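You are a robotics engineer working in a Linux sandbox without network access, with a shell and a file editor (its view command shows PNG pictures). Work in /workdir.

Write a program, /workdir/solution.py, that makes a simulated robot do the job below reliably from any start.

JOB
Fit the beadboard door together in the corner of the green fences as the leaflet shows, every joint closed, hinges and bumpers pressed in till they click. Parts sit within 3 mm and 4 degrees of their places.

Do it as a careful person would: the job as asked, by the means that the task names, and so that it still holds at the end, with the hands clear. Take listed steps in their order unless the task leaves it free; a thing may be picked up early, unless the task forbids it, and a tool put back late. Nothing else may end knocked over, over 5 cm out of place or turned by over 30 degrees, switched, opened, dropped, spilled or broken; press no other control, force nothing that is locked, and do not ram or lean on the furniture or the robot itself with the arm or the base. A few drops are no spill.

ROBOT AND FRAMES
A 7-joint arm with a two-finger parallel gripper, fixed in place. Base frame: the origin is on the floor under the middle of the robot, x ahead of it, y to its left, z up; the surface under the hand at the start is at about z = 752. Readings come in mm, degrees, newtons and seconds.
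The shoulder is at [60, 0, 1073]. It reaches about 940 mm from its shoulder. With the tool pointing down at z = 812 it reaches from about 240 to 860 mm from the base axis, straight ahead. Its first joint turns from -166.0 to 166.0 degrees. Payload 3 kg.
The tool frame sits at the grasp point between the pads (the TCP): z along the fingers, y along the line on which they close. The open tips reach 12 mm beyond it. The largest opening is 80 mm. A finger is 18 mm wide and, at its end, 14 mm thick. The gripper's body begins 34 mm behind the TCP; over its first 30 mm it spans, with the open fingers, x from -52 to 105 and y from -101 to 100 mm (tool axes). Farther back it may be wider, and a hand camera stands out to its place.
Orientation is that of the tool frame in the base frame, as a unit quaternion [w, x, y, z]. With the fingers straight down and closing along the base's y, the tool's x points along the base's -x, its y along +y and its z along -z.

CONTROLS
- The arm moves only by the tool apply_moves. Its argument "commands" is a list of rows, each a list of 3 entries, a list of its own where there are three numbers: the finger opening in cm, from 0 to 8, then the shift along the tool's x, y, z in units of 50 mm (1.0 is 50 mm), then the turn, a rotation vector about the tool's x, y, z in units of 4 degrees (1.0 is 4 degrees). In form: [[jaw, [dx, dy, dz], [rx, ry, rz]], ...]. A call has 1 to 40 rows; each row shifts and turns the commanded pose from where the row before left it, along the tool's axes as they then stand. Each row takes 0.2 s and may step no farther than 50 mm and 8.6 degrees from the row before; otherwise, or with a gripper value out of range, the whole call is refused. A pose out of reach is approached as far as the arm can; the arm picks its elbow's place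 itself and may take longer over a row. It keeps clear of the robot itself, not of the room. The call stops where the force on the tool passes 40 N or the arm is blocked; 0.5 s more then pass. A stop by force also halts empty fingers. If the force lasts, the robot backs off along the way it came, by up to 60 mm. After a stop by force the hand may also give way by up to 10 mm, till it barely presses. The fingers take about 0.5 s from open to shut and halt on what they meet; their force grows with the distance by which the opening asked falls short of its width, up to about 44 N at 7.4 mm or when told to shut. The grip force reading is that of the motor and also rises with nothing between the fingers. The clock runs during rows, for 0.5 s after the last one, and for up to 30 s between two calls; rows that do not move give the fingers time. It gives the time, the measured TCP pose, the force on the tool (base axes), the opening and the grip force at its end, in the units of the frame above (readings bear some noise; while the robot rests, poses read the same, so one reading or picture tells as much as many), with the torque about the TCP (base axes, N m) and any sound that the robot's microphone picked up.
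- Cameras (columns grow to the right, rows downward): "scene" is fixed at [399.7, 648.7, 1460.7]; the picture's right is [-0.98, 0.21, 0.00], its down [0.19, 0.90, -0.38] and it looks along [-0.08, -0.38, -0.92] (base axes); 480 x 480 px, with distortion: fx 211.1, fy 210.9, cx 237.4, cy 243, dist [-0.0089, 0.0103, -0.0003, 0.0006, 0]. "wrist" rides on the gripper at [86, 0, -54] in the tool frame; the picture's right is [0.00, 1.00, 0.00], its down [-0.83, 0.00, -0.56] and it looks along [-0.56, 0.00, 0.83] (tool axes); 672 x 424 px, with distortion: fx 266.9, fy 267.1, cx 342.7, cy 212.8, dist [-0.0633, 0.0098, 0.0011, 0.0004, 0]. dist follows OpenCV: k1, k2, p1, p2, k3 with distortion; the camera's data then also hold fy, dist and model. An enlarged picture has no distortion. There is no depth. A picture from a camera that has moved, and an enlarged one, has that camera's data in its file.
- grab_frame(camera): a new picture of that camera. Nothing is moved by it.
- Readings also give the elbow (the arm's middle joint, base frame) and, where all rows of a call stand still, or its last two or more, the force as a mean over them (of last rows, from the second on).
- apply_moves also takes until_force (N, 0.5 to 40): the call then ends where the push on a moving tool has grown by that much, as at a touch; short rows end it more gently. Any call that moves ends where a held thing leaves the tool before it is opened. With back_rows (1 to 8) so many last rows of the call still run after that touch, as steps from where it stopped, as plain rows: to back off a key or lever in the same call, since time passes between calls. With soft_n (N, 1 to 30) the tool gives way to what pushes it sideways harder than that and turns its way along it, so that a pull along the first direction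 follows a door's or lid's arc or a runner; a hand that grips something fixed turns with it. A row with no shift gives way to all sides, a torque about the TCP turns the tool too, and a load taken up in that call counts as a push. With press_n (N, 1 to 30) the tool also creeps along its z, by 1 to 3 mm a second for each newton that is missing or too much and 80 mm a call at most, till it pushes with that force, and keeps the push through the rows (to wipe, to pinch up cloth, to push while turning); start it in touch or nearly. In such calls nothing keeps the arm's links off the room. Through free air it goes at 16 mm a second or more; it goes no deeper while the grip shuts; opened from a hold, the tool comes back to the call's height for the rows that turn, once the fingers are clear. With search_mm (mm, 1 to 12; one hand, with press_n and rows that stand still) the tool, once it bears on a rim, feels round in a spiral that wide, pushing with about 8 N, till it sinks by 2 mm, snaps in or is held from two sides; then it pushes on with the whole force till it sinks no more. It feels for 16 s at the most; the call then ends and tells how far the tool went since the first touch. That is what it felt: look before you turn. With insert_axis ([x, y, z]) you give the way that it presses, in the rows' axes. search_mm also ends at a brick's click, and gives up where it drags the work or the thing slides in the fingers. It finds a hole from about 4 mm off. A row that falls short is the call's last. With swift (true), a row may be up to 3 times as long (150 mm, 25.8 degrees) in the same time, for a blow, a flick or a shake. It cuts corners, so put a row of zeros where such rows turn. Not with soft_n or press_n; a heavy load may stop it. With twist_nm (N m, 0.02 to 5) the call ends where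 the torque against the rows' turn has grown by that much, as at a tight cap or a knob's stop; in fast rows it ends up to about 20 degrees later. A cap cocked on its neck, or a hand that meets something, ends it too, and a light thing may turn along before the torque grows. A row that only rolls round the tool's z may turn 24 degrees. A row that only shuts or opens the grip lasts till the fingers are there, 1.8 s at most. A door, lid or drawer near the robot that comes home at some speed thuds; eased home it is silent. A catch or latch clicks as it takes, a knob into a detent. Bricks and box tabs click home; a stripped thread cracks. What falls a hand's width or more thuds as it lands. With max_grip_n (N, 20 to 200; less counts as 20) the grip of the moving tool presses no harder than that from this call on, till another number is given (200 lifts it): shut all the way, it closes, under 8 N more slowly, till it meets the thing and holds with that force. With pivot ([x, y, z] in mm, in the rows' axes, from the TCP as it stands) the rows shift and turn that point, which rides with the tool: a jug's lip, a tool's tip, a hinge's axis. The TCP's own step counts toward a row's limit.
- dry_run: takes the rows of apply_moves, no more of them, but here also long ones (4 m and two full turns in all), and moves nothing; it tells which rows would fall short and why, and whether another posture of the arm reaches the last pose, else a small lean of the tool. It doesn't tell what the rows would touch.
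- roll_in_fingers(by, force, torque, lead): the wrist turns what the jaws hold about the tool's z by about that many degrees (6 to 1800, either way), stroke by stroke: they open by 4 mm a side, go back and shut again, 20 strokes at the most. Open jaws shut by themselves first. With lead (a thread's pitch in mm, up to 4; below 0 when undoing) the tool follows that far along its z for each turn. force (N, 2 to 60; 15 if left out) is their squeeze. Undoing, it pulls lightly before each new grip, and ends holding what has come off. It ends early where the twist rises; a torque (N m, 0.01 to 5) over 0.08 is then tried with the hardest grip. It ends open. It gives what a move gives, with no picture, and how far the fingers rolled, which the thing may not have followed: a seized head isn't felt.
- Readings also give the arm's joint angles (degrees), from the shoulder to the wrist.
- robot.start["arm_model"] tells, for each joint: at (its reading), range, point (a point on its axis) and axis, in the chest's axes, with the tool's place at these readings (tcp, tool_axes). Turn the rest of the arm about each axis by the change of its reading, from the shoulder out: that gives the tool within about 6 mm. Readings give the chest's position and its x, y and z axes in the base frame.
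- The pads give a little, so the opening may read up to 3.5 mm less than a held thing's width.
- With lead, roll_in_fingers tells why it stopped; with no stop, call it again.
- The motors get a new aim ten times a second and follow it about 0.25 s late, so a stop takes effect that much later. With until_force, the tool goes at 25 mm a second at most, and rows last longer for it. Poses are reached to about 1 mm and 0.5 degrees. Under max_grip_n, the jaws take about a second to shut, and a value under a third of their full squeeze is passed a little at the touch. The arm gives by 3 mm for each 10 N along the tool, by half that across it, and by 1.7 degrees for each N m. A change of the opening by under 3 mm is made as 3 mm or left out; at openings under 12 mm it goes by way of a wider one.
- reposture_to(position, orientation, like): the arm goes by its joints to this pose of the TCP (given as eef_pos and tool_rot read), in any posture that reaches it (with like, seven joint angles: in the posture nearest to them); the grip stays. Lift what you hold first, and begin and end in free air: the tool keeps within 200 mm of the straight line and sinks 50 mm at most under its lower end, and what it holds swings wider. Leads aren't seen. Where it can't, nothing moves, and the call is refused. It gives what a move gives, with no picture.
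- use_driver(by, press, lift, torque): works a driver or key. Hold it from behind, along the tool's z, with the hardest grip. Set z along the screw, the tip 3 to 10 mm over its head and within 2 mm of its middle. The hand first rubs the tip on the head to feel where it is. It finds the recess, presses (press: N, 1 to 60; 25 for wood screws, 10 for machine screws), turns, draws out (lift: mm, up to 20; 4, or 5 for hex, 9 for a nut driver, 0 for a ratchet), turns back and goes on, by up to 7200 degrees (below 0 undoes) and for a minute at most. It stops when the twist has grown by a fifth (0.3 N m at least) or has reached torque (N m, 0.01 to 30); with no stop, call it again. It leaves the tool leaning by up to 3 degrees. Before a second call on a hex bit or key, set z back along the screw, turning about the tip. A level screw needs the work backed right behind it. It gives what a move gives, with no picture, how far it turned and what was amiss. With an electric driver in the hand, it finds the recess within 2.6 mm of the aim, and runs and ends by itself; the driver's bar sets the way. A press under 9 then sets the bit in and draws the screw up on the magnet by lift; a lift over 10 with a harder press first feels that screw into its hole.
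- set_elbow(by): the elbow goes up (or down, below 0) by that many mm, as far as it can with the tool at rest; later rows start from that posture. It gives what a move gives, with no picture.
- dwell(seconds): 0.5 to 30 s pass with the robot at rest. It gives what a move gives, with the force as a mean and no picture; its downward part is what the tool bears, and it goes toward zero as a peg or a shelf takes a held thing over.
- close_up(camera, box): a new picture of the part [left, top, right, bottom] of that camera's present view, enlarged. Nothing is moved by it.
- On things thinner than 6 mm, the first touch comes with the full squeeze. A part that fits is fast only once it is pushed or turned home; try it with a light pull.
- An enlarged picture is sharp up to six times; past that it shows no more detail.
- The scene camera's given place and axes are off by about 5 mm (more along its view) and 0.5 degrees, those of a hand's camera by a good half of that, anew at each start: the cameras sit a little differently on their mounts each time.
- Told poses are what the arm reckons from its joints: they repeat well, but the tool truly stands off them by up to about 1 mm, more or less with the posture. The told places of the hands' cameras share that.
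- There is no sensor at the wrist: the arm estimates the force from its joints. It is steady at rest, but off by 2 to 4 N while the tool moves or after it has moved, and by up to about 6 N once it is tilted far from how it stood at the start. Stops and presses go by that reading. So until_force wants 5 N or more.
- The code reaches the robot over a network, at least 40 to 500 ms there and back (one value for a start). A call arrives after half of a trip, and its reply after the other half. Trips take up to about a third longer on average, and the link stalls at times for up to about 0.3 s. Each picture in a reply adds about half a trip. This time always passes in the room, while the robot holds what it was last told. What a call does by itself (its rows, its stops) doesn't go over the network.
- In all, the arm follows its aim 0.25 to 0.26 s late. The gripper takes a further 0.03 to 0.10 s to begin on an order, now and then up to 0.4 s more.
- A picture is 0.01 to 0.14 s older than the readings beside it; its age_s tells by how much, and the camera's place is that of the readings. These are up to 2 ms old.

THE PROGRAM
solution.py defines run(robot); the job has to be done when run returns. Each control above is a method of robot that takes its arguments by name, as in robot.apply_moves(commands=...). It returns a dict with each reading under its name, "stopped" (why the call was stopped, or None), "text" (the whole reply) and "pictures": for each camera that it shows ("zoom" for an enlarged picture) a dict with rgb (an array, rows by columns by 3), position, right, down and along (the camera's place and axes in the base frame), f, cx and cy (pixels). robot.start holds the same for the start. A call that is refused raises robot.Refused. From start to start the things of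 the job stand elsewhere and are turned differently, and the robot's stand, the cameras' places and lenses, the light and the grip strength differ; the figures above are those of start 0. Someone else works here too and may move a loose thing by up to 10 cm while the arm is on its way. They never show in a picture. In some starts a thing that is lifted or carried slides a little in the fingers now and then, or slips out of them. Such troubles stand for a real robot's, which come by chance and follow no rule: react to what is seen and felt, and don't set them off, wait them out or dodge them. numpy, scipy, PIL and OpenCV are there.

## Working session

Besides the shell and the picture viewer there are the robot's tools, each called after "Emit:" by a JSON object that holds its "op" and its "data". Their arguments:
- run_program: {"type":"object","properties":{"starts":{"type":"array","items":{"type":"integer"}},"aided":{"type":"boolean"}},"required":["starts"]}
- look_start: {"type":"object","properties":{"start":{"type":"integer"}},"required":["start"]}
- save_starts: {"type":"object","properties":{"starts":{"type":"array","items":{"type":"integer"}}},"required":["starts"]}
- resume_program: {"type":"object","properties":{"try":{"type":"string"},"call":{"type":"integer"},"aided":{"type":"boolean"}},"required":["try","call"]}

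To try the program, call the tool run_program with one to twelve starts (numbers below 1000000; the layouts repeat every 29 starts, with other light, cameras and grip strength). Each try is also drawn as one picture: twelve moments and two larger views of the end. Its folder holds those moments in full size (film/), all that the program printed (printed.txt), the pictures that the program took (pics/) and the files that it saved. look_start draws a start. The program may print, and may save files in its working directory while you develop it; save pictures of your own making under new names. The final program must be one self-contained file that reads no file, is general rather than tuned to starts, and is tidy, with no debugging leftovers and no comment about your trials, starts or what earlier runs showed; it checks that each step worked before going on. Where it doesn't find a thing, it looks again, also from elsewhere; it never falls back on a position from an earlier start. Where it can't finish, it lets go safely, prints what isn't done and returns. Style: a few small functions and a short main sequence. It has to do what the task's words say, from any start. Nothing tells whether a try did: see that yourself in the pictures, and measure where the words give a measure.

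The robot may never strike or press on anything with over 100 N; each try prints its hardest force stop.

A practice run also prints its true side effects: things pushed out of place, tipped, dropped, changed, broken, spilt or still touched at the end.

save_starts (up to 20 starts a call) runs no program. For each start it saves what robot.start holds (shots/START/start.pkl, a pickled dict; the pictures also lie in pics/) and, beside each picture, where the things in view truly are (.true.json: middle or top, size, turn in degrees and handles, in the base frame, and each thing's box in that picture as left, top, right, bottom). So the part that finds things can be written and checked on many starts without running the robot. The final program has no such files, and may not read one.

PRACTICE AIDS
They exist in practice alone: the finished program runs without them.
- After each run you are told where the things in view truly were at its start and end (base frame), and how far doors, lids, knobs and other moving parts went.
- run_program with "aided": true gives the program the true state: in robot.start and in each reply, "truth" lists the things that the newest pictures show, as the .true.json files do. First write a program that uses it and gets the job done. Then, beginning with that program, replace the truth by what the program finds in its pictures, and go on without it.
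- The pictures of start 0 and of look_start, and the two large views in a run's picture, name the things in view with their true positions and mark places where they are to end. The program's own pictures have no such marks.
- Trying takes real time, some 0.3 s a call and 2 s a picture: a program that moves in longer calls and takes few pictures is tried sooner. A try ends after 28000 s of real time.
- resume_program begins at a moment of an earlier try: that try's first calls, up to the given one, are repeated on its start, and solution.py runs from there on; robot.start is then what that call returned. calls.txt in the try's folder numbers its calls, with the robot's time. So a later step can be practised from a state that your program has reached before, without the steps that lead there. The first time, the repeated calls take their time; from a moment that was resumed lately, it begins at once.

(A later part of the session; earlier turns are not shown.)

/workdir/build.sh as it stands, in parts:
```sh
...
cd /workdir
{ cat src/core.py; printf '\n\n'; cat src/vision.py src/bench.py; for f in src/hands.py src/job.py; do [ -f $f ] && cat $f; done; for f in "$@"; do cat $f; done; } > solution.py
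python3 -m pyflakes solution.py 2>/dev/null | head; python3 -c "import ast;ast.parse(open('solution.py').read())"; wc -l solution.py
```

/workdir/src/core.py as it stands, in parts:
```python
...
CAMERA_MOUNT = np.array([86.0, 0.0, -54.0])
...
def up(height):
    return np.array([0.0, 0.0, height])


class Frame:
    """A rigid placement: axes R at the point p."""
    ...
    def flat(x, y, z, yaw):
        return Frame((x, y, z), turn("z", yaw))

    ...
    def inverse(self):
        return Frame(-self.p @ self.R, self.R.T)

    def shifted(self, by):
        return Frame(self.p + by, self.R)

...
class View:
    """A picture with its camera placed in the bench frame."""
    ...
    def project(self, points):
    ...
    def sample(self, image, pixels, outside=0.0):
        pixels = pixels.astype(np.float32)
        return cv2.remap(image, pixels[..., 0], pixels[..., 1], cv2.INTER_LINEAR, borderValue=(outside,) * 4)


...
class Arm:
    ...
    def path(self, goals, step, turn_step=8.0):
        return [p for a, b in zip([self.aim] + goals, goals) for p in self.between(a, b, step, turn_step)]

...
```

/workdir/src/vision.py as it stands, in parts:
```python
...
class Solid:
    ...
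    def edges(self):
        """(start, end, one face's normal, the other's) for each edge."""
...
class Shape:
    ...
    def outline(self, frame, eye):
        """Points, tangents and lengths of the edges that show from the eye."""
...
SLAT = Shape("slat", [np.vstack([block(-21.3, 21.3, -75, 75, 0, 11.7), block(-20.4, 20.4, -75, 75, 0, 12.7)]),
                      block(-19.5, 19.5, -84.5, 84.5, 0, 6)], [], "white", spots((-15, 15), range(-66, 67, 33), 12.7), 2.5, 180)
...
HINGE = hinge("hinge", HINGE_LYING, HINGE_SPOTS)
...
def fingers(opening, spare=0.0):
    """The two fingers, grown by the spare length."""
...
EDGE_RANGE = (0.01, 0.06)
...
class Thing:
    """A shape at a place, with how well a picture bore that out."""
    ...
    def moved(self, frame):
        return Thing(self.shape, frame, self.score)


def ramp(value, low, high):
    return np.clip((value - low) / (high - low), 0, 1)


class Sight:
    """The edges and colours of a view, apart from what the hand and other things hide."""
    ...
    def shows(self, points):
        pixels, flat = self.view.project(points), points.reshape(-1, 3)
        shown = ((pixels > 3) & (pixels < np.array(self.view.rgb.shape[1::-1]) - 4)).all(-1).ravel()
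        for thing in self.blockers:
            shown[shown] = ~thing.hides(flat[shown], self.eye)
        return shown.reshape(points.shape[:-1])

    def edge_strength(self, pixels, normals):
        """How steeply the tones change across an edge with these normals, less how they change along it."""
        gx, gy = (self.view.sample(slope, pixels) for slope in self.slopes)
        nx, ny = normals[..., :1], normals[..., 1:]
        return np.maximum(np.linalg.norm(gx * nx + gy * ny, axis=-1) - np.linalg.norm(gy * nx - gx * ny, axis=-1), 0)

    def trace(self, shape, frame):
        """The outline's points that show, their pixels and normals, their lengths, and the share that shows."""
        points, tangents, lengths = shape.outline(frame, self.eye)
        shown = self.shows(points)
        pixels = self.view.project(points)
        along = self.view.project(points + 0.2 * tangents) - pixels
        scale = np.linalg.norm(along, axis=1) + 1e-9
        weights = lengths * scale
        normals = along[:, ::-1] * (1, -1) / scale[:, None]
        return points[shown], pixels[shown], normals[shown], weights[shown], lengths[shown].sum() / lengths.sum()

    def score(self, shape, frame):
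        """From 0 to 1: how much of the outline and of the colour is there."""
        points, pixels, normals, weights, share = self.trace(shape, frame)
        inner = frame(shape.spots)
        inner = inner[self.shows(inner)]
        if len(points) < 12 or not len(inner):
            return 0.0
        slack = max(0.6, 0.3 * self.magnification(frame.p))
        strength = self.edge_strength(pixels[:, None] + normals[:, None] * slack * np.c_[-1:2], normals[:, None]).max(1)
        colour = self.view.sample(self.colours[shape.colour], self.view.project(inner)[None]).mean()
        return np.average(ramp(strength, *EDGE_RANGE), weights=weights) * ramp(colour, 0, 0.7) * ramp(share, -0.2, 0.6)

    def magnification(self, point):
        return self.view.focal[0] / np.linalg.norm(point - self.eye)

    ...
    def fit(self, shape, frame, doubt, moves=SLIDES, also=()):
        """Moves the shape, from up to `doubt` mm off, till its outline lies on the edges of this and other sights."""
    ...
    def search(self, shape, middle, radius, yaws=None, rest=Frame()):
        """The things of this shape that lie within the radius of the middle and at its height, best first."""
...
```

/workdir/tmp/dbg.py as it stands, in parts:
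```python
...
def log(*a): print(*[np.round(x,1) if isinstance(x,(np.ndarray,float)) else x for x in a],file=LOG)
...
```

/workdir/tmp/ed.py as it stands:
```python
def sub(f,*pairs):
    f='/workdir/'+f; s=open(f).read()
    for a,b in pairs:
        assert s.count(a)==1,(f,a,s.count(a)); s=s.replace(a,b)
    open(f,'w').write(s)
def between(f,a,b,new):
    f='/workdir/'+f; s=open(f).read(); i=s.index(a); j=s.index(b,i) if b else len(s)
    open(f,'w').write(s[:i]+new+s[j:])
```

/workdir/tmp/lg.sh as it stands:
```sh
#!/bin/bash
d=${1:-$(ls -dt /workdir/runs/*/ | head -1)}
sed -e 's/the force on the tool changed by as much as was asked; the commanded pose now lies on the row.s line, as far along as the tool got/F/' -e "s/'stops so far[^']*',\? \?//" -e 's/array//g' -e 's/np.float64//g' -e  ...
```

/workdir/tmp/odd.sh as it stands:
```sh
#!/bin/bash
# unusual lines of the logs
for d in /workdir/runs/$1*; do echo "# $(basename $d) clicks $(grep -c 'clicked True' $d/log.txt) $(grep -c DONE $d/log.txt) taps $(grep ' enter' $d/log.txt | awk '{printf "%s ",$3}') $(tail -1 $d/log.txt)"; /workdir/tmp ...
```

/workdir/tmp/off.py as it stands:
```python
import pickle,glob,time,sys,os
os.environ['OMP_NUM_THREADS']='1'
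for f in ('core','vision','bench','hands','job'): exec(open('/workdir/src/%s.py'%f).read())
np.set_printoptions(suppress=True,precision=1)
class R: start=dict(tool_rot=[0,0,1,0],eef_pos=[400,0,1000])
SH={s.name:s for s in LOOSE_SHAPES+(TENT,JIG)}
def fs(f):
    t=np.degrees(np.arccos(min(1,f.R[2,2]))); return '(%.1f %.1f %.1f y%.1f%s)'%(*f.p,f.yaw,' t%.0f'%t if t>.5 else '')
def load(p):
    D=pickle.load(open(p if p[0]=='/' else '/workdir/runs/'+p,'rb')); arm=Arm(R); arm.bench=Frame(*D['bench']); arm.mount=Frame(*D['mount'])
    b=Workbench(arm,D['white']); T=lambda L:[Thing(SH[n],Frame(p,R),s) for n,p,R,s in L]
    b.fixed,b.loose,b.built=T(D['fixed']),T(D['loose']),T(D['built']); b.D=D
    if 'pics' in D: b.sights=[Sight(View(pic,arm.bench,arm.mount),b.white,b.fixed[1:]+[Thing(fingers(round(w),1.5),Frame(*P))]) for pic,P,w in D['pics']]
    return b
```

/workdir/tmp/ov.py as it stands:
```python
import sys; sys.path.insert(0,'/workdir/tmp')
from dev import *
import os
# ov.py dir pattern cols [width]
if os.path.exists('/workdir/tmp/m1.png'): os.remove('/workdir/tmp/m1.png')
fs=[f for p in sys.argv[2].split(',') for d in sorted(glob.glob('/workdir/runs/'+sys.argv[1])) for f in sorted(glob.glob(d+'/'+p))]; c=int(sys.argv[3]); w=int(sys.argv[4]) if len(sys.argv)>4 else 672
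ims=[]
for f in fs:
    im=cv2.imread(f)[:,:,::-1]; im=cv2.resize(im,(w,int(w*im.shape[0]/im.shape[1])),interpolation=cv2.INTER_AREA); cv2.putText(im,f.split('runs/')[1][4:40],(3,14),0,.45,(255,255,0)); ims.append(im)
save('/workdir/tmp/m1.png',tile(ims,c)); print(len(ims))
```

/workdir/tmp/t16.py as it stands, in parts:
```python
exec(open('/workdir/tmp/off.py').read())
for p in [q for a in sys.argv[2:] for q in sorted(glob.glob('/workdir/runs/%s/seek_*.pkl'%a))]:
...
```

```bash
cd /workdir; tmp/odd.sh 034 190 22
```

```text
# 034_start21 clicks 4 1 taps 3 0 2 0  cpu 45.5 MB 291
== hinge stile n 76 t 87.1
!!STOP stopped in row 11: the held thing left the tool; t n 85 p [ 31. -144. 60.] a [90. -0. 0.] F [ 0. 2. -0.] w 0.0 J [ 70. 23. -6. 135. 6. 22. 14.]
 LOST hinge stile (30.5 -143.9 37.3 y0.2)
 SEEK hinge stile [ 31. -144. 37.] ['1.00 (17.5 -129.7 19.0 y2.1) T(17.6 -131.1 29.3 y2 t0)'] cpu 2 n 96
== slat 2 n 193 t 266.1
!!STOP stopped in row 24: the held thing left the tool; t n 202 p [ 138. -149. 59.] a [90. 0. 0.] F [-0. 1. -1.] w 0.0 J [ 66. 21. -13. 140. 13. 20. -3.]
 LOST slat (138.3 -148.9 44.5 y0.3)
 SEEK slat [ 138. -149. 44.] ['0.97 (139.6 -148.0 19.0 y0.2) T(139.2 -149.5 24.3 y-0 t0)'] cpu 3 n 213
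== slat 3 n 245 t 344.3
!!STOP stopped in row 4: the held thing left the tool; th n 254 p [ 490. -174. 34.] a [90. -0. -0.] F [-0. 0. -1.] w 0.0 J [ 36. 33. -21. 126. 28. 25. -53.]
 LOST slat (490.4 -174.1 19.4 y-0.1)
 SEEK slat [ 490. -174. 19.] ['0.98 (563.6 -179.6 0.0 y-0.2) T(562.8 -180.0 5.3 y-0 t0)'] cpu 2 n 268
!!STOP stopped in row 7: the held thing left the tool; th n 277 p [ 406. -167. 41.] a [90. -0. -0.] F [-0. 0. -1.] w 0.0 J [ 25. 25. -4. 135. 5. 19. -29.]
 LOST slat (405.9 -167.0 26.5 y-0.1)
 SEEK slat [ 406. -167. 26.] ['0.98 (489.3 -173.9 0.0 y0.2) T(488.5 -175.0 5.3 y-0 t0)'] cpu 3 n 289
# 034_start22 clicks 4 1 taps 0 0 1 0  cpu 30.7 MB 285
== slat 4 n 236 t 405.6
 drag slat (-209.2 144.2 0.0 y101.1) [-61. 35. 0.] [ 38. -70. 0.]
# 034_start23 clicks 4 1 taps 0 0 0 0  cpu 36.2 MB 288
== slat 2 n 175 t 250.3
 NOT there slat score 0.01 (-390.3 -209.9 0.0 y147.7) 0.01 was (-392.2 -207.6 0.0 y144.3) T(-327.8 -230.9 5.7 y180 t0)
 SEEK slat [-392. -208. 0.] ['0.97 (-327.9 -231.2 0.0 y-0.2) T(-327.8 -230.9 5.7 y180 t0)'] cpu 2 n 191
== slat 4 n 255 t 383.7
 drag slat (-268.9 102.2 0.0 y92.1) [-57. 35. 0.] [ 24. -38. 0.]
== bumper n 454 t 706.0
 sits False 0.47 [20.6 -0.6 4.8] [ 0.6 -7.3 -0.2] w 11.7
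 sits False 0.30 [18.5 -0.4 3.4] [-1.3 -5.4 -1.4] w 11.5
# 034_start24 clicks 4 1 taps 5 0 0 0  cpu 71.8 MB 313
== closing stile n 303 t 458.7
!!STOP stopped in row 4: the force on the tool passed its n 329 p [ 297. -284. 43.] a [90. 0. 0.] F [-0. -1. -0.] w 0.0 J [ 30. 22. -15. 142. 20. 17. -47.]
 push 90 NOTE none
 measured False closing stile 0.71 (252.4 -135.2 12.0 y-179.5) T(253.8 -186.4 20.8 y180 t0)
 push 90 NOTE none
 measured False closing stile 0.73 (252.4 -135.5 12.0 y-179.5) T(253.8 -186.4 20.8 y180 t0)
 push 90 NOTE none
 measured False closing stile 0.72 (252.4 -135.3 12.0 y-179.5) T(253.8 -186.4 20.8 y180 t0)
 LOST closing stile (252.4 -135.3 12.0 y-179.5)
 SEEK closing stile [ 252. -135. 12.] ['0.94 (252.8 -186.5 12.0 y-179.5) T(253.8 -186.4 20.8 y180 t0)'] cpu 2 n 407
 drag closing stile (252.8 -186.5 12.0 y-179.5) [157. 0. 0.] [ 44. -10. 0.]
!!STOP stopped in row 4: the force on the tool passed its n 413 p [ 257. -187. 43.] a [157. -0. 0.] F [ 1. 2. -1.] w 13.8 J [ 27. 28. -5. 130. 6. 23. -95.]
 drag closing stile (253.1 -186.8 12.0 y-179.5) [157. 0. 0.] [ 44. -10. 0.]
!!STOP stopped in row 11: the force on the tool passed it n 426 p [ 292. -196. 43.] a [157. 0. 0.] F [-1. -0. -1.] w 13.4 J [ 23. 29. -5. 128. 6. 23. -98.]
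 SEEK closing stile [ 60. -60. 0.] ['0.77 (164.2 -28.5 25.0 y-90.4) T(28.2 -129.0 20.8 y-0 t0)'] cpu 2 n 471
 NOT there closing stile score 0.20 (163.9 -29.8 25.0 y-90.1) 0.76 was (164.2 -28.5 25.0 y-90.4) T(28.2 -129.0 20.8 y-0 t0)
 SEEK closing stile [164. -28. 25.] ['0.72 (179.3 -27.6 25.0 y-91.1) T(28.2 -129.0 20.8 y-0 t0)'] cpu 1 n 485
 NOT there closing stile score 0.47 (165.7 -29.6 25.0 y-90.9) 0.63 was (179.3 -27.6 25.0 y-91.1) T(28.2 -129.0 20.8 y-0 t0)
 SEEK closing stile [179. -28. 25.] ['0.71 (141.2 -27.0 31.0 y89.7) T(28.2 -129.0 20.8 y-0 t0)', '0.70 (273.6 -131.8 12.0 y-3.6) T(270.7 -187.8 20.8 y176 t0)'] cpu 2 n 499
 measured False closing stile 0.73 (256.5 -148.4 12.0 y177.4) T(260.9 -85.9 26.8 y-3 t2)
!!STOP stopped in row 16: the force on the tool passed it n 543 p [ 295. -118. 31.] a [177. 1. -0.] F [ 4. -0. -1.] w 80.0 J [ 18. 38. 2. 113. -4. 28. -108.]
 measured False closing stile 0.72 (259.1 -148.3 12.0 y177.9) T(261.6 -86.7 26.8 y-2 t2)
# 034_start25 clicks 4 1 taps 0 0 1 0  cpu 55.3 MB 298
== hinge stile n 83 t 132.5
!!STOP stopped in row 5: the held thing left the tool; th n 92 p [ -33. -104. 64.] a [ 85. -10. -0.] F [-2. -1. -2.] w 0.0 J [ 78. 32. -14. 123. 10. 17. 17.]
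 LOST hinge stile (-29.8 -64.6 40.0 y-4.6)
 SEEK hinge stile [-30. -65. 40.] ['1.00 (-69.6 -21.0 0.0 y-9.1) T(-70.1 -20.3 9.2 y-9 t0)'] cpu 2 n 105
!!STOP stopped in row 5: the held thing left the tool; th n 114 p [ -39. -102. 63.] a [84. -0. 0.] F [-3. -0. -4.] w 0.0 J [ 76. 34. -13. 116. 14. 32. 15.]
 LOST hinge stile (-34.9 -62.3 40.2 y-6.0)
 SEEK hinge stile [-35. -62. 40.] ['1.00 (-71.8 -23.2 0.0 y-12.6) T(-72.3 -22.4 9.2 y-13 t0)'] cpu 2 n 127
== slat 4 n 287 t 524.1
 drag slat (-234.9 110.7 0.0 y80.1) [-64. 35. 0.] [ 26. -54. 0.]
!!STOP stopped in row 4: the held thing left the tool; th n 307 p [-143. 43. 72.] a [163. -10. -0.] F [-3. 1. -1.] w 0.0 J [ 51. 58. 20. 72. -12. 46. -49.]
 LOST slat (-181.7 54.4 55.6 y73.3)
 SEEK slat [-182. 54. 56.] ['0.99 (-210.9 70.6 0.0 y81.2) T(-211.8 71.3 6.2 y81 t0)'] cpu 2 n 319
== hinge n 415 t 781.0
!!STOP stopped in row 6: the held thing left the tool; th n 430 p [ 449. -121. 50.] a [20. -0. 0.] F [ 1. -1. -2.] w 0.0 J [ 32. 40. -16. 108. 18. 35. 29.]
 LOST hinge (437.5 -125.4 35.2 y20.0)
 SEEK hinge [ 438. -125. 35.] ['0.86 (473.5 -131.9 0.0 y24.7) T(478.1 -128.5 18.2 y24 t92)'] cpu 11 n 442
# 034_start26 clicks 4 1 taps 0 0 0 0  cpu 55.1 MB 304
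== second rail n 273 t 411.1
!!STOP stopped in row 10: the held thing left the tool; t n 282 p [ 27. -231. 70.] a [143. -0. -0.] F [0. 1. 0.] w 0.0 J [ 26. 19. 29. 144. -26. 21. -19.]
 LOST rail (26.9 -231.2 53.9 y52.8)
 SEEK rail [ 27. -231. 54.] ['0.90 (-46.5 -218.9 12.8 y13.7 t17) T(-49.4 -218.3 22.7 y13 t18)'] cpu 2 n 297
 LOST rail (-46.3 -218.2 12.8 y13.5 t17)
 SEEK rail [ -46. -218. 13.] ['0.90 (-48.5 -220.9 13.1 y8.2 t29) T(-53.6 -221.2 20.7 y8 t29)'] cpu 2 n 316
 grip False
== hinge n 380 t 575.7
!!STOP stopped in row 5: the held thing left the tool; th n 395 p [578. -87. 34.] a [159. 0. -0.] F [1. 1. 0.] w 0.0 J [ 14. 56. -7. 78. 8. 46. -110.]
 LOST hinge (589.0 -91.1 19.2 y159.4)
 SEEK hinge [589. -91. 19.] ['0.87 (620.2 -103.3 0.9 y163.1) T(616.1 -102.5 17.7 y163 t92)', '0.77 (547.2 12.4 0.3 y146.9 t4) T(542.7 13.6 17.7 y147 t92)'] cpu 14 n 412
# 034_start27 clicks 4 1 taps 0 0 1 1  cpu 68.2 MB 317
== slat 4 n 234 t 367.5
 drag slat (-83.2 101.2 0.0 y70.2) [-71. 35. 0.] [-66. -75. 0.]
== closing stile n 309 t 499.0
!!STOP stopped in row 4: the force on the tool passed its n 331 p [ 283. -294. 43.] a [90. -0. 0.] F [ 0. -1. 0.] w 0.0 J [ 36. 19. -2. 148. 4. 13. -14.]
 push 90 NOTE none
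 measured False closing stile 0.72 (253.4 -135.2 12.0 y-179.9) T(253.7 -174.7 21.2 y-180 t0)
 push 90 NOTE none
 measured False closing stile 0.73 (253.1 -135.1 12.0 y-179.9) T(253.7 -174.7 21.2 y-180 t0)
!!STOP stopped in row 4: the force on the tool passed its n 387 p [ 266. -282. 43.] a [90. -0. 0.] F [-0. 2. 2.] w 0.0 J [ 30. 20. 5. 146. -6. 14. -5.]
!!STOP stopped in row 4: the force on the tool passed its n 391 p [ 240. -282. 44.] a [90. -0. 0.] F [ 1. -0. -0.] w 0.0 J [ 32. 20. 5. 147. -7. 14. -1.]
 push 90 NOTE none
!!STOP stopped in row 17: the force on the tool passed it n 397 p [ 289. -135. 28.] a [180. 1. -0.] F [4. 1. 2.] w 79.4 J [ 16. 39. 19. 114. -26. 30. -82.]
 measured False closing stile 0.72 (253.2 -134.9 12.0 y-179.9) T(253.7 -174.7 21.2 y-180 t0)
 LOST closing stile (253.2 -134.9 12.0 y-179.9)
 SEEK closing stile [ 253. -135. 12.] ['0.91 (253.1 -174.4 12.0 y-180.0) T(253.7 -174.7 21.2 y-180 t0)'] cpu 2 n 413
 drag closing stile (253.1 -174.4 12.0 y-180.0) [174. 0. 0.] [ 36. -27. 0.]
 SEEK closing stile [ 60. -60. 0.] ['0.78 (132.2 -26.8 25.0 y-90.0) T(28.1 -130.2 21.2 y0 t0)'] cpu 2 n 468
 NOT there closing stile score 0.28 (119.7 -28.5 25.0 y-89.8) 0.81 was (132.2 -26.8 25.0 y-90.0) T(28.1 -130.2 21.2 y0 t0)
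 SEEK closing stile [132. -27. 25.] ['0.72 (176.8 -26.7 25.0 y-91.1) T(28.1 -130.2 21.2 y0 t0)'] cpu 1 n 482
 NOT there closing stile score 0.45 (165.0 -29.3 25.0 y-91.4) 0.70 was (176.8 -26.7 25.0 y-91.1) T(28.1 -130.2 21.2 y0 t0)
 SEEK closing stile [177. -27. 25.] ['0.71 (181.2 -27.0 25.0 y-91.3) T(28.1 -130.2 21.2 y0 t0)'] cpu 2 n 496
 NOT there closing stile score 0.15 (182.6 -28.5 25.0 y-89.8) 0.70 was (181.2 -27.0 25.0 y-91.3) T(28.1 -130.2 21.2 y0 t0)
# 034_start28 clicks 4 1 taps 0 0 0 0  cpu 35.7 MB 289
== first rail n 112 t 156.5
 NOT there rail score 0.00 (-202.8 104.2 0.0 y-83.2) 0.00 was (-205.0 105.9 0.0 y-83.4) T(-189.7 187.2 8.4 y-86 t0)
 SEEK rail [-205. 106. 0.] ['0.99 (-190.0 186.0 0.0 y-86.3) T(-189.7 187.2 8.4 y-86 t0)'] cpu 1 n 129
== second rail n 289 t 471.8
 drag rail (-190.0 186.0 0.0 y-86.3) [-71. 35. 0.] [ -1. -80. 0.]
```

```bash
cd /workdir; for s in 24 27; do echo "#### $s"; awk '/== closing stile/{f=1} /== hinge n/{f=0} f' runs/034_start$s/log.txt | cut -c1-200 | head -24; done; grep -n -A14 "== closing stile" runs/034_start26/log.txt | cut -c1-200
```

```text
#### 24
== closing stile n 303 t 458.7
  there closing stile 0.89 (392.1 -165.3 0.0 y175.9) -> (389.9 -169.7 -0.6 y176.0 t2) T(387.4 -212.6 8.8 y176 t0)
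  grip cost 0 [86.  0.  2.]
  let go (282.9 -143.6 11.2 y-179.8) w 53.8
  there closing stile 0.92 (283.0 -144.0 12.0 y180.0) -> (282.8 -137.5 12.0 y-179.9) T(282.8 -185.7 20.8 y180 t0)
!!STOP stopped in row 4: the force on the tool passed its n 329 p [ 297. -284.   43.] a [90.  0.  0.] F [-0. -1. -0.] w 0.0 J [ 30.  22. -15. 142.  20.  17. -47.]
  push 90 NOTE none
  push 180 -0.8
  measured False closing stile 0.71 (252.4 -135.2 12.0 y-179.5) T(253.8 -186.4 20.8 y180 t0)
  push 90 NOTE none
  push 180 -1.7
  measured False closing stile 0.73 (252.4 -135.5 12.0 y-179.5) T(253.8 -186.4 20.8 y180 t0)
  push 90 NOTE none
  push 180 -1.9
  measured False closing stile 0.72 (252.4 -135.3 12.0 y-179.5) T(253.8 -186.4 20.8 y180 t0)
  LOST closing stile (252.4 -135.3 12.0 y-179.5)
  scan [ 252. -135.   12.] []
  SEEK closing stile [ 252. -135.   12.] ['0.94 (252.8 -186.5 12.0 y-179.5) T(253.8 -186.4 20.8 y180 t0)'] cpu 2 n 407
  drag closing stile (252.8 -186.5 12.0 y-179.5) [157.   0.   0.] [ 44. -10.   0.]
  there closing stile 0.95 (252.8 -186.5 12.0 y-179.5) -> (252.5 -187.0 12.0 y-179.5) T(253.8 -186.4 20.8 y180 t0)
!!STOP stopped in row 4: the force on the tool passed its n 413 p [ 257. -187.   43.] a [157.  -0.   0.] F [ 1.  2. -1.] w 13.8 J [ 27.  28.  -5. 130.   6.  23. -95.]
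  scan [ 274. -192.   12.] ['closing stile 1.00 (253.1 -186.8 12.0 y-179.5)']
  drag closing stile (253.1 -186.8 12.0 y-179.5) [157.   0.   0.] [ 44. -10.   0.]
  there closing stile 0.99 (253.1 -186.8 12.0 y-179.5) -> (253.3 -186.8 12.0 y-179.5) T(253.8 -186.4 20.8 y180 t0)
#### 27
== closing stile n 309 t 499.0
  there closing stile 1.00 (383.7 -126.8 0.0 y176.8) -> (384.3 -126.3 0.0 y176.8) T(385.2 -126.6 9.2 y177 t0)
  grip cost 0 [-93.   0.   0.]
  let go (283.3 -143.9 11.5 y-180.0) w 53.8
  there closing stile 0.99 (283.0 -144.0 12.0 y180.0) -> (282.7 -147.3 12.0 y-179.8) T(283.4 -145.0 21.2 y-180 t0)
!!STOP stopped in row 4: the force on the tool passed its n 331 p [ 283. -294.   43.] a [90. -0.  0.] F [ 0. -1.  0.] w 0.0 J [ 36.  19.  -2. 148.   4.  13. -14.]
  push 90 NOTE none
  push 180 -0.3
  measured False closing stile 0.72 (253.4 -135.2 12.0 y-179.9) T(253.7 -174.7 21.2 y-180 t0)
  push 90 NOTE none
  push 180 -0.1
  measured False closing stile 0.73 (253.1 -135.1 12.0 y-179.9) T(253.7 -174.7 21.2 y-180 t0)
!!STOP stopped in row 4: the force on the tool passed its n 387 p [ 266. -282.   43.] a [90. -0.  0.] F [-0.  2.  2.] w 0.0 J [ 30.  20.   5. 146.  -6.  14.  -5.]
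!!STOP stopped in row 4: the force on the tool passed its n 391 p [ 240. -282.   44.] a [90. -0.  0.] F [ 1. -0. -0.] w 0.0 J [ 32.  20.   5. 147.  -7.  14.  -1.]
  push 90 NOTE none
!!STOP stopped in row 17: the force on the tool passed it n 397 p [ 289. -135.   28.] a [180.   1.  -0.] F [4. 1. 2.] w 79.4 J [ 16.  39.  19. 114. -26.  30. -82.]
  push 180 -0.1
  measured False closing stile 0.72 (253.2 -134.9 12.0 y-179.9) T(253.7 -174.7 21.2 y-180 t0)
  LOST closing stile (253.2 -134.9 12.0 y-179.9)
  scan [ 253. -135.   12.] []
  SEEK closing stile [ 253. -135.   12.] ['0.91 (253.1 -174.4 12.0 y-180.0) T(253.7 -174.7 21.2 y-180 t0)'] cpu 2 n 413
  drag closing stile (253.1 -174.4 12.0 y-180.0) [174.   0.   0.] [ 36. -27.   0.]
  there closing stile 0.91 (253.1 -174.4 12.0 y-180.0) -> (252.5 -174.9 12.0 y-180.0) T(253.7 -174.7 21.2 y-180 t0)
  scan [ 271. -188.   12.] []
70:== closing stile n 348 t 523.8
71-  there closing stile 0.98 (393.0 -153.4 0.0 y174.6) -> (393.6 -155.2 0.0 y174.6) T(393.3 -153.8 8.7 y175 t0)
72-  grip cost 0 [-95.   0.   0.]
73-  let go (282.9 -143.9 12.2 y180.0) w 53.6
74-  there closing stile 1.00 (283.0 -144.0 12.0 y180.0) -> (283.4 -143.7 12.0 y-179.8) T(283.0 -142.4 20.7 y180 t0)
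75-  push 90 -0.6
76-  push 180 -1.3
77-  measured True closing stile 0.87 (252.9 -130.1 12.0 y-179.9) T(252.7 -130.3 20.7 y180 t0)
78-== hinge n 380 t 575.7
79-  measured True hinge stile 0.62 (27.3 -129.9 12.0 y0.1) T(27.1 -129.3 20.7 y-0 t0)
80-  measured True rail 0.37 (140.9 -26.6 12.0 y-90.0) T(139.6 -26.9 20.7 y-90 t0)
81-  measured True rail 0.36 (141.1 -232.0 12.0 y90.1) T(140.1 -232.7 20.7 y90 t0)
82-  measured True closing stile 0.61 (252.6 -129.7 12.0 y-179.9) T(252.7 -130.3 20.7 y180 t0)
83-  measured True hinge stile 0.91 (27.2 -130.1 12.0 y0.1) T(27.1 -129.3 20.7 y-0 t0)
84-  there hinge 0.77 (666.4 -77.7 0.0 y-169.9) -> (664.1 -77.5 0.0 y-170.1) T(660.7 -77.8 17.7 y-170 t92)
```

```bash
cd /workdir; ls runs/034_start24/pics | sed -n '1,6p;100,104p'; ls runs/034_start24/pics | wc -l; python3 -c "
import json,glob
f=sorted(glob.glob('runs/034_start24/pics/*wrist.json'))[40]; print(f,json.load(open(f)))"; sed -n '100,104p' runs/034_start24/calls.txt | cut -c1-200; grep -h "NOT there" runs/027*/log.txt runs/033*/log.txt runs/034*/log.txt | awk '$5<0.3||$6<0.3' | cut -c1-150 | head -20
```

```text
000_scene.json
000_scene.png
000_wrist.json
000_wrist.png
003_wrist.json
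003_wrist.png
111_wrist.png
131_wrist.json
131_wrist.png
135_wrist.json
135_wrist.png
320
runs/034_start24/pics/310_wrist.json {'position': [556.0, 270.0, 1020.5], 'right': [-0.8772, -0.4802, -0.0012], 'down': [-0.475, 0.8675, 0.148], 'along': [-0.07, 0.1305, -0.989], 'f': 266.9, 'cx': 342.7, 'cy': 212.8, 'fy': 267.1, 'dist': [-0.0633, 0.0098, 0.0011, 0.0004, 0], 'model': 'radial', 'age_s': 0.031}
100 125.0 s apply_moves
101 126.2 s apply_moves
102 126.4 s dry_run
103 130.2 s apply_moves
104 132.0 s apply_moves
  NOT there slat score 0.20 (-321.3 -105.5 0.0 y77.0) 0.22 was (-318.5 -99.0 0.0 y76.6) T(-223.6 -128.3 5.8 y-103 t0)
  NOT there slat score 0.05 (-270.3 -184.4 0.0 y10.6) 0.06 was (-264.3 -183.9 0.0 y1.4) T(-322.3 -151.7 4.9 y13 t0)
  NOT there hinge score 0.36 (176.1 -128.9 31.0 y0.8) 0.45 was (175.0 -130.0 31.0 y0.0) T(156.2 -129.7 47.6 y-0 t92)
  NOT there bumper score 0.63 (140.5 -129.5 48.7 y178.0 t133) 0.95 was (136.8 -128.1 48.7 y-180.0 t133) T(143.6 -133.7 36.4 y89 t90)
  NOT there slat score 0.00 (-250.4 -226.4 0.0 y-4.4) 0.00 was (-254.8 -221.9 0.0 y-2.2) T(-168.8 -231.2 5.8 y24 t0)
  NOT there hinge stile score 0.03 (-87.4 -174.0 0.0 y-1.7) 0.04 was (-85.3 -167.4 0.0 y-4.3) T(-94.4 -106.6 8.1 y-5 t0)
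  NOT there slat score 0.54 (-49.8 -166.2 0.0 y1.3) 0.82 was (-50.4 -166.3 0.0 y1.2) T(-51.0 -167.1 4.9 y1 t0)
  NOT there slat score 0.55 (-50.0 -166.3 0.0 y1.3) 0.81 was (-50.5 -166.4 0.0 y1.2) T(-51.0 -167.1 4.9 y1 t0)
  NOT there slat score 0.55 (-50.0 -166.2 0.0 y1.3) 0.82 was (-50.5 -166.4 0.0 y1.2) T(-51.0 -167.1 4.9 y1 t0)
  NOT there slat score 0.55 (-49.9 -166.3 0.0 y1.3) 0.81 was (-50.5 -166.1 0.0 y1.2) T(-51.0 -167.1 4.9 y1 t0)
  NOT there slat score 0.64 (-58.3 -166.4 0.0 y0.2) 0.82 was (-50.6 -166.4 0.0 y1.2) T(-51.0 -167.1 4.9 y1 t0)
  NOT there slat score 0.56 (-49.8 -166.4 0.0 y1.3) 0.82 was (-50.3 -166.4 0.0 y1.2) T(-51.0 -167.1 4.9 y1 t0)
  NOT there slat score 0.53 (-49.7 -166.2 0.0 y1.3) 0.81 was (-50.5 -166.3 0.0 y1.2) T(-51.0 -167.1 4.9 y1 t0)
  NOT there slat score 0.54 (-50.1 -165.9 0.0 y1.4) 0.81 was (-50.6 -166.6 0.0 y1.2) T(-51.0 -167.1 4.9 y1 t0)
  NOT there slat score 0.53 (-50.0 -166.4 0.0 y1.3) 0.53 was (-50.4 -166.4 0.0 y1.2) T(-51.0 -167.1 4.9 y1 t0)
  NOT there slat score 0.54 (-49.8 -166.1 0.0 y1.4) 0.81 was (-50.7 -166.4 0.0 y1.2) T(-51.0 -167.1 4.9 y1 t0)
  NOT there slat score 0.64 (-58.4 -166.3 0.0 y0.2) 0.82 was (-50.6 -166.4 0.0 y1.2) T(-51.0 -167.1 4.9 y1 t0)
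  NOT there slat score 0.54 (-49.8 -166.1 0.0 y1.3) 0.81 was (-50.7 -166.5 0.0 y1.2) T(-51.0 -167.1 4.9 y1 t0)
  NOT there slat score 0.54 (-50.1 -166.2 0.0 y1.4) 0.81 was (-50.5 -166.3 0.0 y1.2) T(-51.0 -167.1 4.9 y1 t0)
  NOT there slat score 0.54 (-50.0 -166.1 0.0 y1.3) 0.82 was (-50.8 -166.3 0.0 y1.2) T(-51.0 -167.1 4.9 y1 t0)
```

```bash
cd /workdir; cat > tmp/e1.py <<'E'
import sys; sys.path.insert(0,'/workdir/tmp')
from ed import *
sub('src/vision.py',
("""    def magnification(self, point):""",
'''    def ends_match(self, shape, frame):
        """Whether the edges across a board are there, as far as they show; only they tell a slide along its length."""
        points, tangents, _ = shape.outline(frame, self.eye)
        across = (np.abs(tangents @ frame.R[:, 1]) < 0.5) & self.shows(points)
        if across.sum() < 10:
            return 9
        pixels, normals, weights = self.project_edges(points[across], tangents[across])
        return np.average(self.support(pixels, normals, 1.5), weights=weights)

    def magnification(self, point):'''),
('''    def trace(self, shape, frame):
        """The outline's points that show, their pixels and normals, their lengths, and the share that shows."""
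        points, tangents, lengths = shape.outline(frame, self.eye)
        shown = self.shows(points)
        pixels = self.view.project(points)
        along = self.view.project(points + 0.2 * tangents) - pixels
        scale = np.linalg.norm(along, axis=1) + 1e-9
        weights = lengths * scale
        normals = along[:, ::-1] * (1, -1) / scale[:, None]
        return points[shown], pixels[shown], normals[shown], weights[shown], lengths[shown].sum() / lengths.sum()
''','''    def support(self, pixels, normals, slack):
        """From 0 to 1 for each pixel: whether an edge runs there, give or take the slack."""
        strength = self.edge_strength(pixels[:, None] + normals[:, None] * slack * np.c_[-1:2], normals[:, None])
        return ramp(strength.max(1), *EDGE_RANGE)

    def project_edges(self, points, tangents):
        """The pixels, normals and scales of bits of edges."""
        pixels = self.view.project(points)
        along = self.view.project(points + 0.2 * tangents) - pixels
        scale = np.linalg.norm(along, axis=1) + 1e-9
        return pixels, along[:, ::-1] * (1, -1) / scale[:, None], scale

    def trace(self, shape, frame):
        """The outline's points that show, their pixels and normals, their lengths, and the share that shows."""
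        points, tangents, lengths = shape.outline(frame, self.eye)
        shown = self.shows(points)
        pixels, normals, scale = self.project_edges(points[shown], tangents[shown])
        return points[shown], pixels, normals, lengths[shown] * scale, lengths[shown].sum() / lengths.sum()
'''),
('''        slack = max(0.6, 0.3 * self.magnification(frame.p))
        strength = self.edge_strength(pixels[:, None] + normals[:, None] * slack * np.c_[-1:2], normals[:, None]).max(1)
''','''        support = self.support(pixels, normals, max(0.6, 0.3 * self.magnification(frame.p)))
'''),
("np.average(ramp(strength, *EDGE_RANGE), weights=weights) * ramp(colour","np.average(support, weights=weights) * ramp(colour"))
E
python3 tmp/e1.py
cat > tmp/t20.py <<'E'
exec(open('/workdir/tmp/off.py').read())
import re,json
CR=np.c_[[0,1,0],[-0.829,0,-0.559],[-0.559,0,0.829]]
out=[]
for d in sorted(glob.glob('/workdir/runs/034*')+glob.glob('/workdir/runs/033*')):
    states=sorted(glob.glob(d+'/state_*.pkl'),key=lambda f:int(f.split('_')[-1][:-4]))
    P=sorted(glob.glob(d+'/pics/*wrist.png')); small=np.array([cv2.resize(cv2.imread(p),(42,26),interpolation=cv2.INTER_AREA) for p in P]).astype(float)
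    ovs=[f for f in sorted(glob.glob(d+'/ov_*.jpg')) if not re.search('gone|seek|lineup',f)]
    k=-1; si=-1; after=False
    for l in open(d+'/log.txt'):
        if l.startswith('=='): si+=1
        if 'let go' in l: after=True
        if 'grip' in l or l.startswith('==') or 'SEEK' in l: after=False
        m=re.match(r'  there (.*?) ([\d.]+) \(.*?\) -> \((\S+) (\S+) (\S+) y([-\d.]+)( t\d+)?\)',l)
        if not m: continue
        k+=1
        sh=SH[m[1]]
        if sh.size<70 or m[7] or sh is HINGE: continue
        b=load(states[si]); im=cv2.resize(cv2.imread(ovs[k]),(42,26),interpolation=cv2.INTER_AREA)
        p=P[np.abs(small-im).mean((1,2,3)).argmin()]
        pic=json.load(open(p[:-3]+'json')); pic['rgb']=cv2.imread(p)[:,:,::-1]
        v=View(pic,b.arm.bench,b.arm.mount); told=b.arm.bench.inverse()@v.told
        tool=told@Frame(CAMERA_MOUNT,CR).inverse()
        w=(42.4 if sh is SLAT else 54)+(6 if after else 14)
        fr=Frame.flat(*map(float,m.groups()[2:6]))
        s=Sight(v,b.white,[Thing(fingers(round(w),1.5),tool)]+[t.moved(t.frame.shifted(up(-1.5))) for t in b.fixed+b.built])
        t=s.fit(sh,fr,3); e=s.ends_match(sh,t.frame); E=[]
        for dy in (-60,-30,30,60):
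            g=s.fit(sh,fr@Frame((0,dy,0)),6); E.append(s.ends_match(sh,g.frame) if g.score>.65 and np.linalg.norm(g.frame.p-(fr@Frame((0,dy,0))).p)<(8 if after else 5) else -1)
        out.append((sh.name,after,e,E,d[-2:],p[-13:-10]))
        after=False
pickle.dump(out,open('/workdir/tmp/t20.pkl','wb'))
for n in ('hinge stile','closing stile','rail','slat'):
    for a in (False,True):
        L=[o for o in out if o[:2]==(n,a)]; e=np.array([o[2] for o in L]); E=np.array([o[3] for o in L]).ravel()
        print(n,a,len(L),'true: unseen',(e==9).sum(),'lowest',[(round(float(o[2]),2),o[4],o[5]) for o in sorted(L,key=lambda o:o[2])[:4]],'| false: rejected',(E==-1).sum(),'unseen',(E==9).sum(),'of',len(E),'hist',np.histogram(E[(E>=0)&(E<2)],[0,.2,.3,.4,.5,.6,.8,1.01])[0])
E
python3 tmp/t20.py
```

```text
hinge stile False 21 true: unseen 0 lowest [(0.96, '11', '124'), (1.0, '21', '118'), (1.0, '11', '098'), (1.0, '11', '140')] | false: rejected 64 unseen 0 of 84 hist [8 0 8 4 0 0 0]
hinge stile True 16 true: unseen 0 lowest [(1.0, '11', '153'), (1.0, '12', '110'), (1.0, '16', '112'), (1.0, '17', '113')] | false: rejected 46 unseen 0 of 64 hist [ 1  1 10  5  1  0  0]
closing stile False 19 true: unseen 1 lowest [(0.87, '24', '552'), (1.0, '27', '465'), (1.0, '12', '389'), (1.0, '16', '365')] | false: rejected 36 unseen 0 of 76 hist [33  2  3  0  0  2  0]
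closing stile True 17 true: unseen 1 lowest [(0.98, '24', '360'), (1.0, '12', '402'), (1.0, '16', '377'), (1.0, '17', '375')] | false: rejected 30 unseen 1 of 68 hist [32  2  1  1  0  0  1]
rail False 33 true: unseen 0 lowest [(0.9, '28', '334'), (0.96, '16', '330'), (0.96, '20', '359'), (0.97, '11', '351')] | false: rejected 84 unseen 0 of 132 hist [42  1  2  1  1  1  0]
rail True 31 true: unseen 0 lowest [(0.96, '11', '190'), (0.97, '24', '326'), (0.98, '18', '345'), (0.99, '25', '413')] | false: rejected 48 unseen 0 of 124 hist [60  8  8  0  0  0  0]
slat False 76 true: unseen 0 lowest [(0.72, '17', '281'), (0.77, '19', '281'), (0.89, '16', '296'), (0.89, '27', '288')] | false: rejected 239 unseen 0 of 304 hist [63  1  0  1  0  0  0]
slat True 50 true: unseen 0 lowest [(0.59, '16', '309'), (0.69, '19', '308'), (0.76, '11', '295'), (0.89, '25', '311')] | false: rejected 153 unseen 0 of 200 hist [44  1  2  0  0  0  0]
```

```bash
cd /workdir; python3 -c "
import pickle
for o in pickle.load(open('tmp/t20.pkl','rb')):
    if o[0]=='closing stile' and (o[4]=='24' or o[2]==9): print(o)
"; python3 tmp/ov.py '034_start24' 'ov_*closing*' 3 448
```

```text
('closing stile', False, 9, [np.float64(0.006431645003694722), -1, np.float64(0.021076756767020637), np.float64(0.018471467363605446)], '11', '385')
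('closing stile', True, 9, [np.float64(0.002466665846718629), -1, 9, np.float64(0.03198299468466474)], '11', '398')
('closing stile', True, np.float64(0.9846346525599858), [-1, np.float64(0.32048193840400857), np.float64(0.8621361354623138), -1], '24', '360')
('closing stile', False, np.float64(1.0), [-1, -1, -1, -1], '24', '457')
('closing stile', False, np.float64(1.0), [np.float64(0.31086650916005887), np.float64(0.22563056468707848), -1, -1], '24', '470')
('closing stile', False, np.float64(0.870356661112836), [np.float64(0.7356873843210145), np.float64(0.7692221000517268), -1, -1], '24', '552')
('closing stile', True, np.float64(1.0), [np.float64(0.0013794693289267245), -1, -1, -1], '24', '643')
8
```

View /workdir/tmp/m1.png

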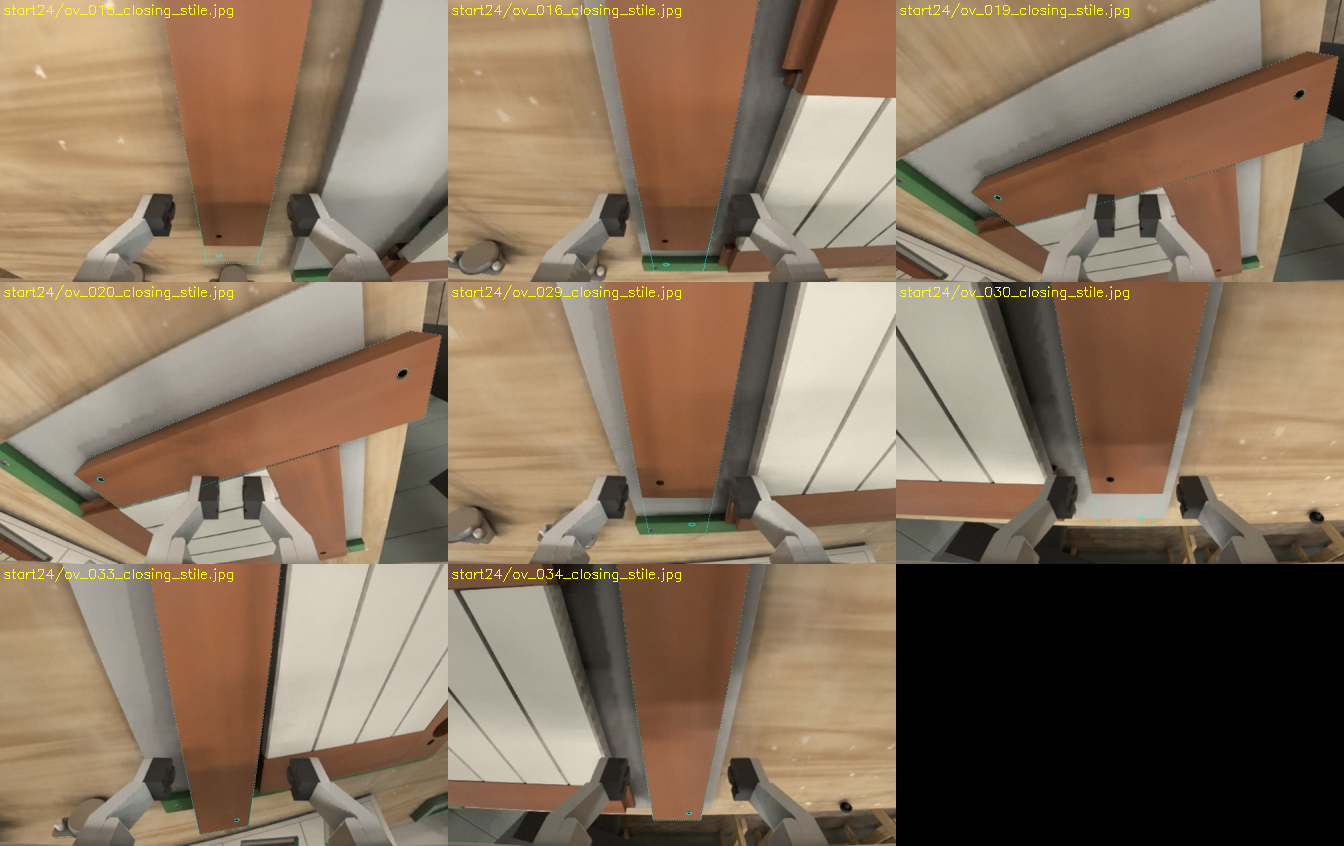

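```bash
cd /workdir; cat > tmp/e1.py <<'E'
import sys; sys.path.insert(0,'/workdir/tmp')
from ed import *
between('src/vision.py','    def ends_match','    def magnification','''    def ends_score(self, shape, frame):
        """How well a board's ends are borne out, as far as they show; only they tell a slide along its length."""
        points, tangents, _ = shape.outline(frame, self.eye)
        length = frame.R[:, 1]
        across = (np.abs(tangents @ length) < 0.5) & self.shows(points)
        if across.sum() < 10:
            return 1.0
        pixels, normals, weights = self.project_edges(points[across], tangents[across])
        inner = frame(frame.inverse()(points[across]) * (0.9, 0.93, 1))
        return np.average(self.support(pixels, normals, 1.5), weights=weights) * self.colour_score(shape, inner)

''')
sub('src/vision.py',
('''        colour = self.view.sample(self.colours[shape.colour], self.view.project(inner)[None]).mean()
        return np.average(support, weights=weights) * ramp(colour, 0, 0.7) * ramp(share, -0.2, 0.6)
''','''        return np.average(support, weights=weights) * self.colour_score(shape, inner) * ramp(share, -0.2, 0.6)

    def colour_score(self, shape, points):
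        return ramp(self.view.sample(self.colours[shape.colour], self.view.project(points)[None]).mean(), 0, 0.7)
'''))
E
python3 tmp/e1.py; sed -i 's/ends_match/ends_score/g' tmp/t20.py; python3 tmp/t20.py
```

```text
hinge stile False 21 true: unseen 0 lowest [(0.96, '11', '124'), (1.0, '21', '118'), (1.0, '11', '098'), (1.0, '11', '140')] | false: rejected 64 unseen 0 of 84 hist [8 0 8 4 0 0 0]
hinge stile True 16 true: unseen 0 lowest [(1.0, '11', '153'), (1.0, '12', '110'), (1.0, '16', '112'), (1.0, '17', '113')] | false: rejected 46 unseen 0 of 64 hist [ 1  1 10  6  0  0  0]
closing stile False 19 true: unseen 0 lowest [(0.0, '24', '552'), (1.0, '27', '465'), (1.0, '11', '385'), (1.0, '12', '389')] | false: rejected 36 unseen 0 of 76 hist [36  2  1  0  0  1  0]
closing stile True 17 true: unseen 0 lowest [(0.0, '24', '360'), (1.0, '11', '398'), (1.0, '12', '402'), (1.0, '16', '377')] | false: rejected 30 unseen 0 of 68 hist [34  2  1  0  0  0  1]
rail False 33 true: unseen 0 lowest [(0.9, '28', '334'), (0.96, '16', '330'), (0.96, '20', '359'), (0.97, '11', '351')] | false: rejected 84 unseen 0 of 132 hist [42  2  1  1  1  1  0]
rail True 31 true: unseen 0 lowest [(0.91, '21', '412'), (0.96, '11', '190'), (0.97, '24', '326'), (0.98, '18', '345')] | false: rejected 48 unseen 0 of 124 hist [60 12  4  0  0  0  0]
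slat False 76 true: unseen 0 lowest [(0.72, '17', '281'), (0.77, '19', '281'), (0.89, '16', '296'), (0.89, '27', '288')] | false: rejected 239 unseen 0 of 304 hist [63  1  0  1  0  0  0]
slat True 50 true: unseen 0 lowest [(0.59, '16', '309'), (0.69, '19', '308'), (0.76, '11', '295'), (0.89, '25', '311')] | false: rejected 153 unseen 0 of 200 hist [44  2  1  0  0  0  0]
```

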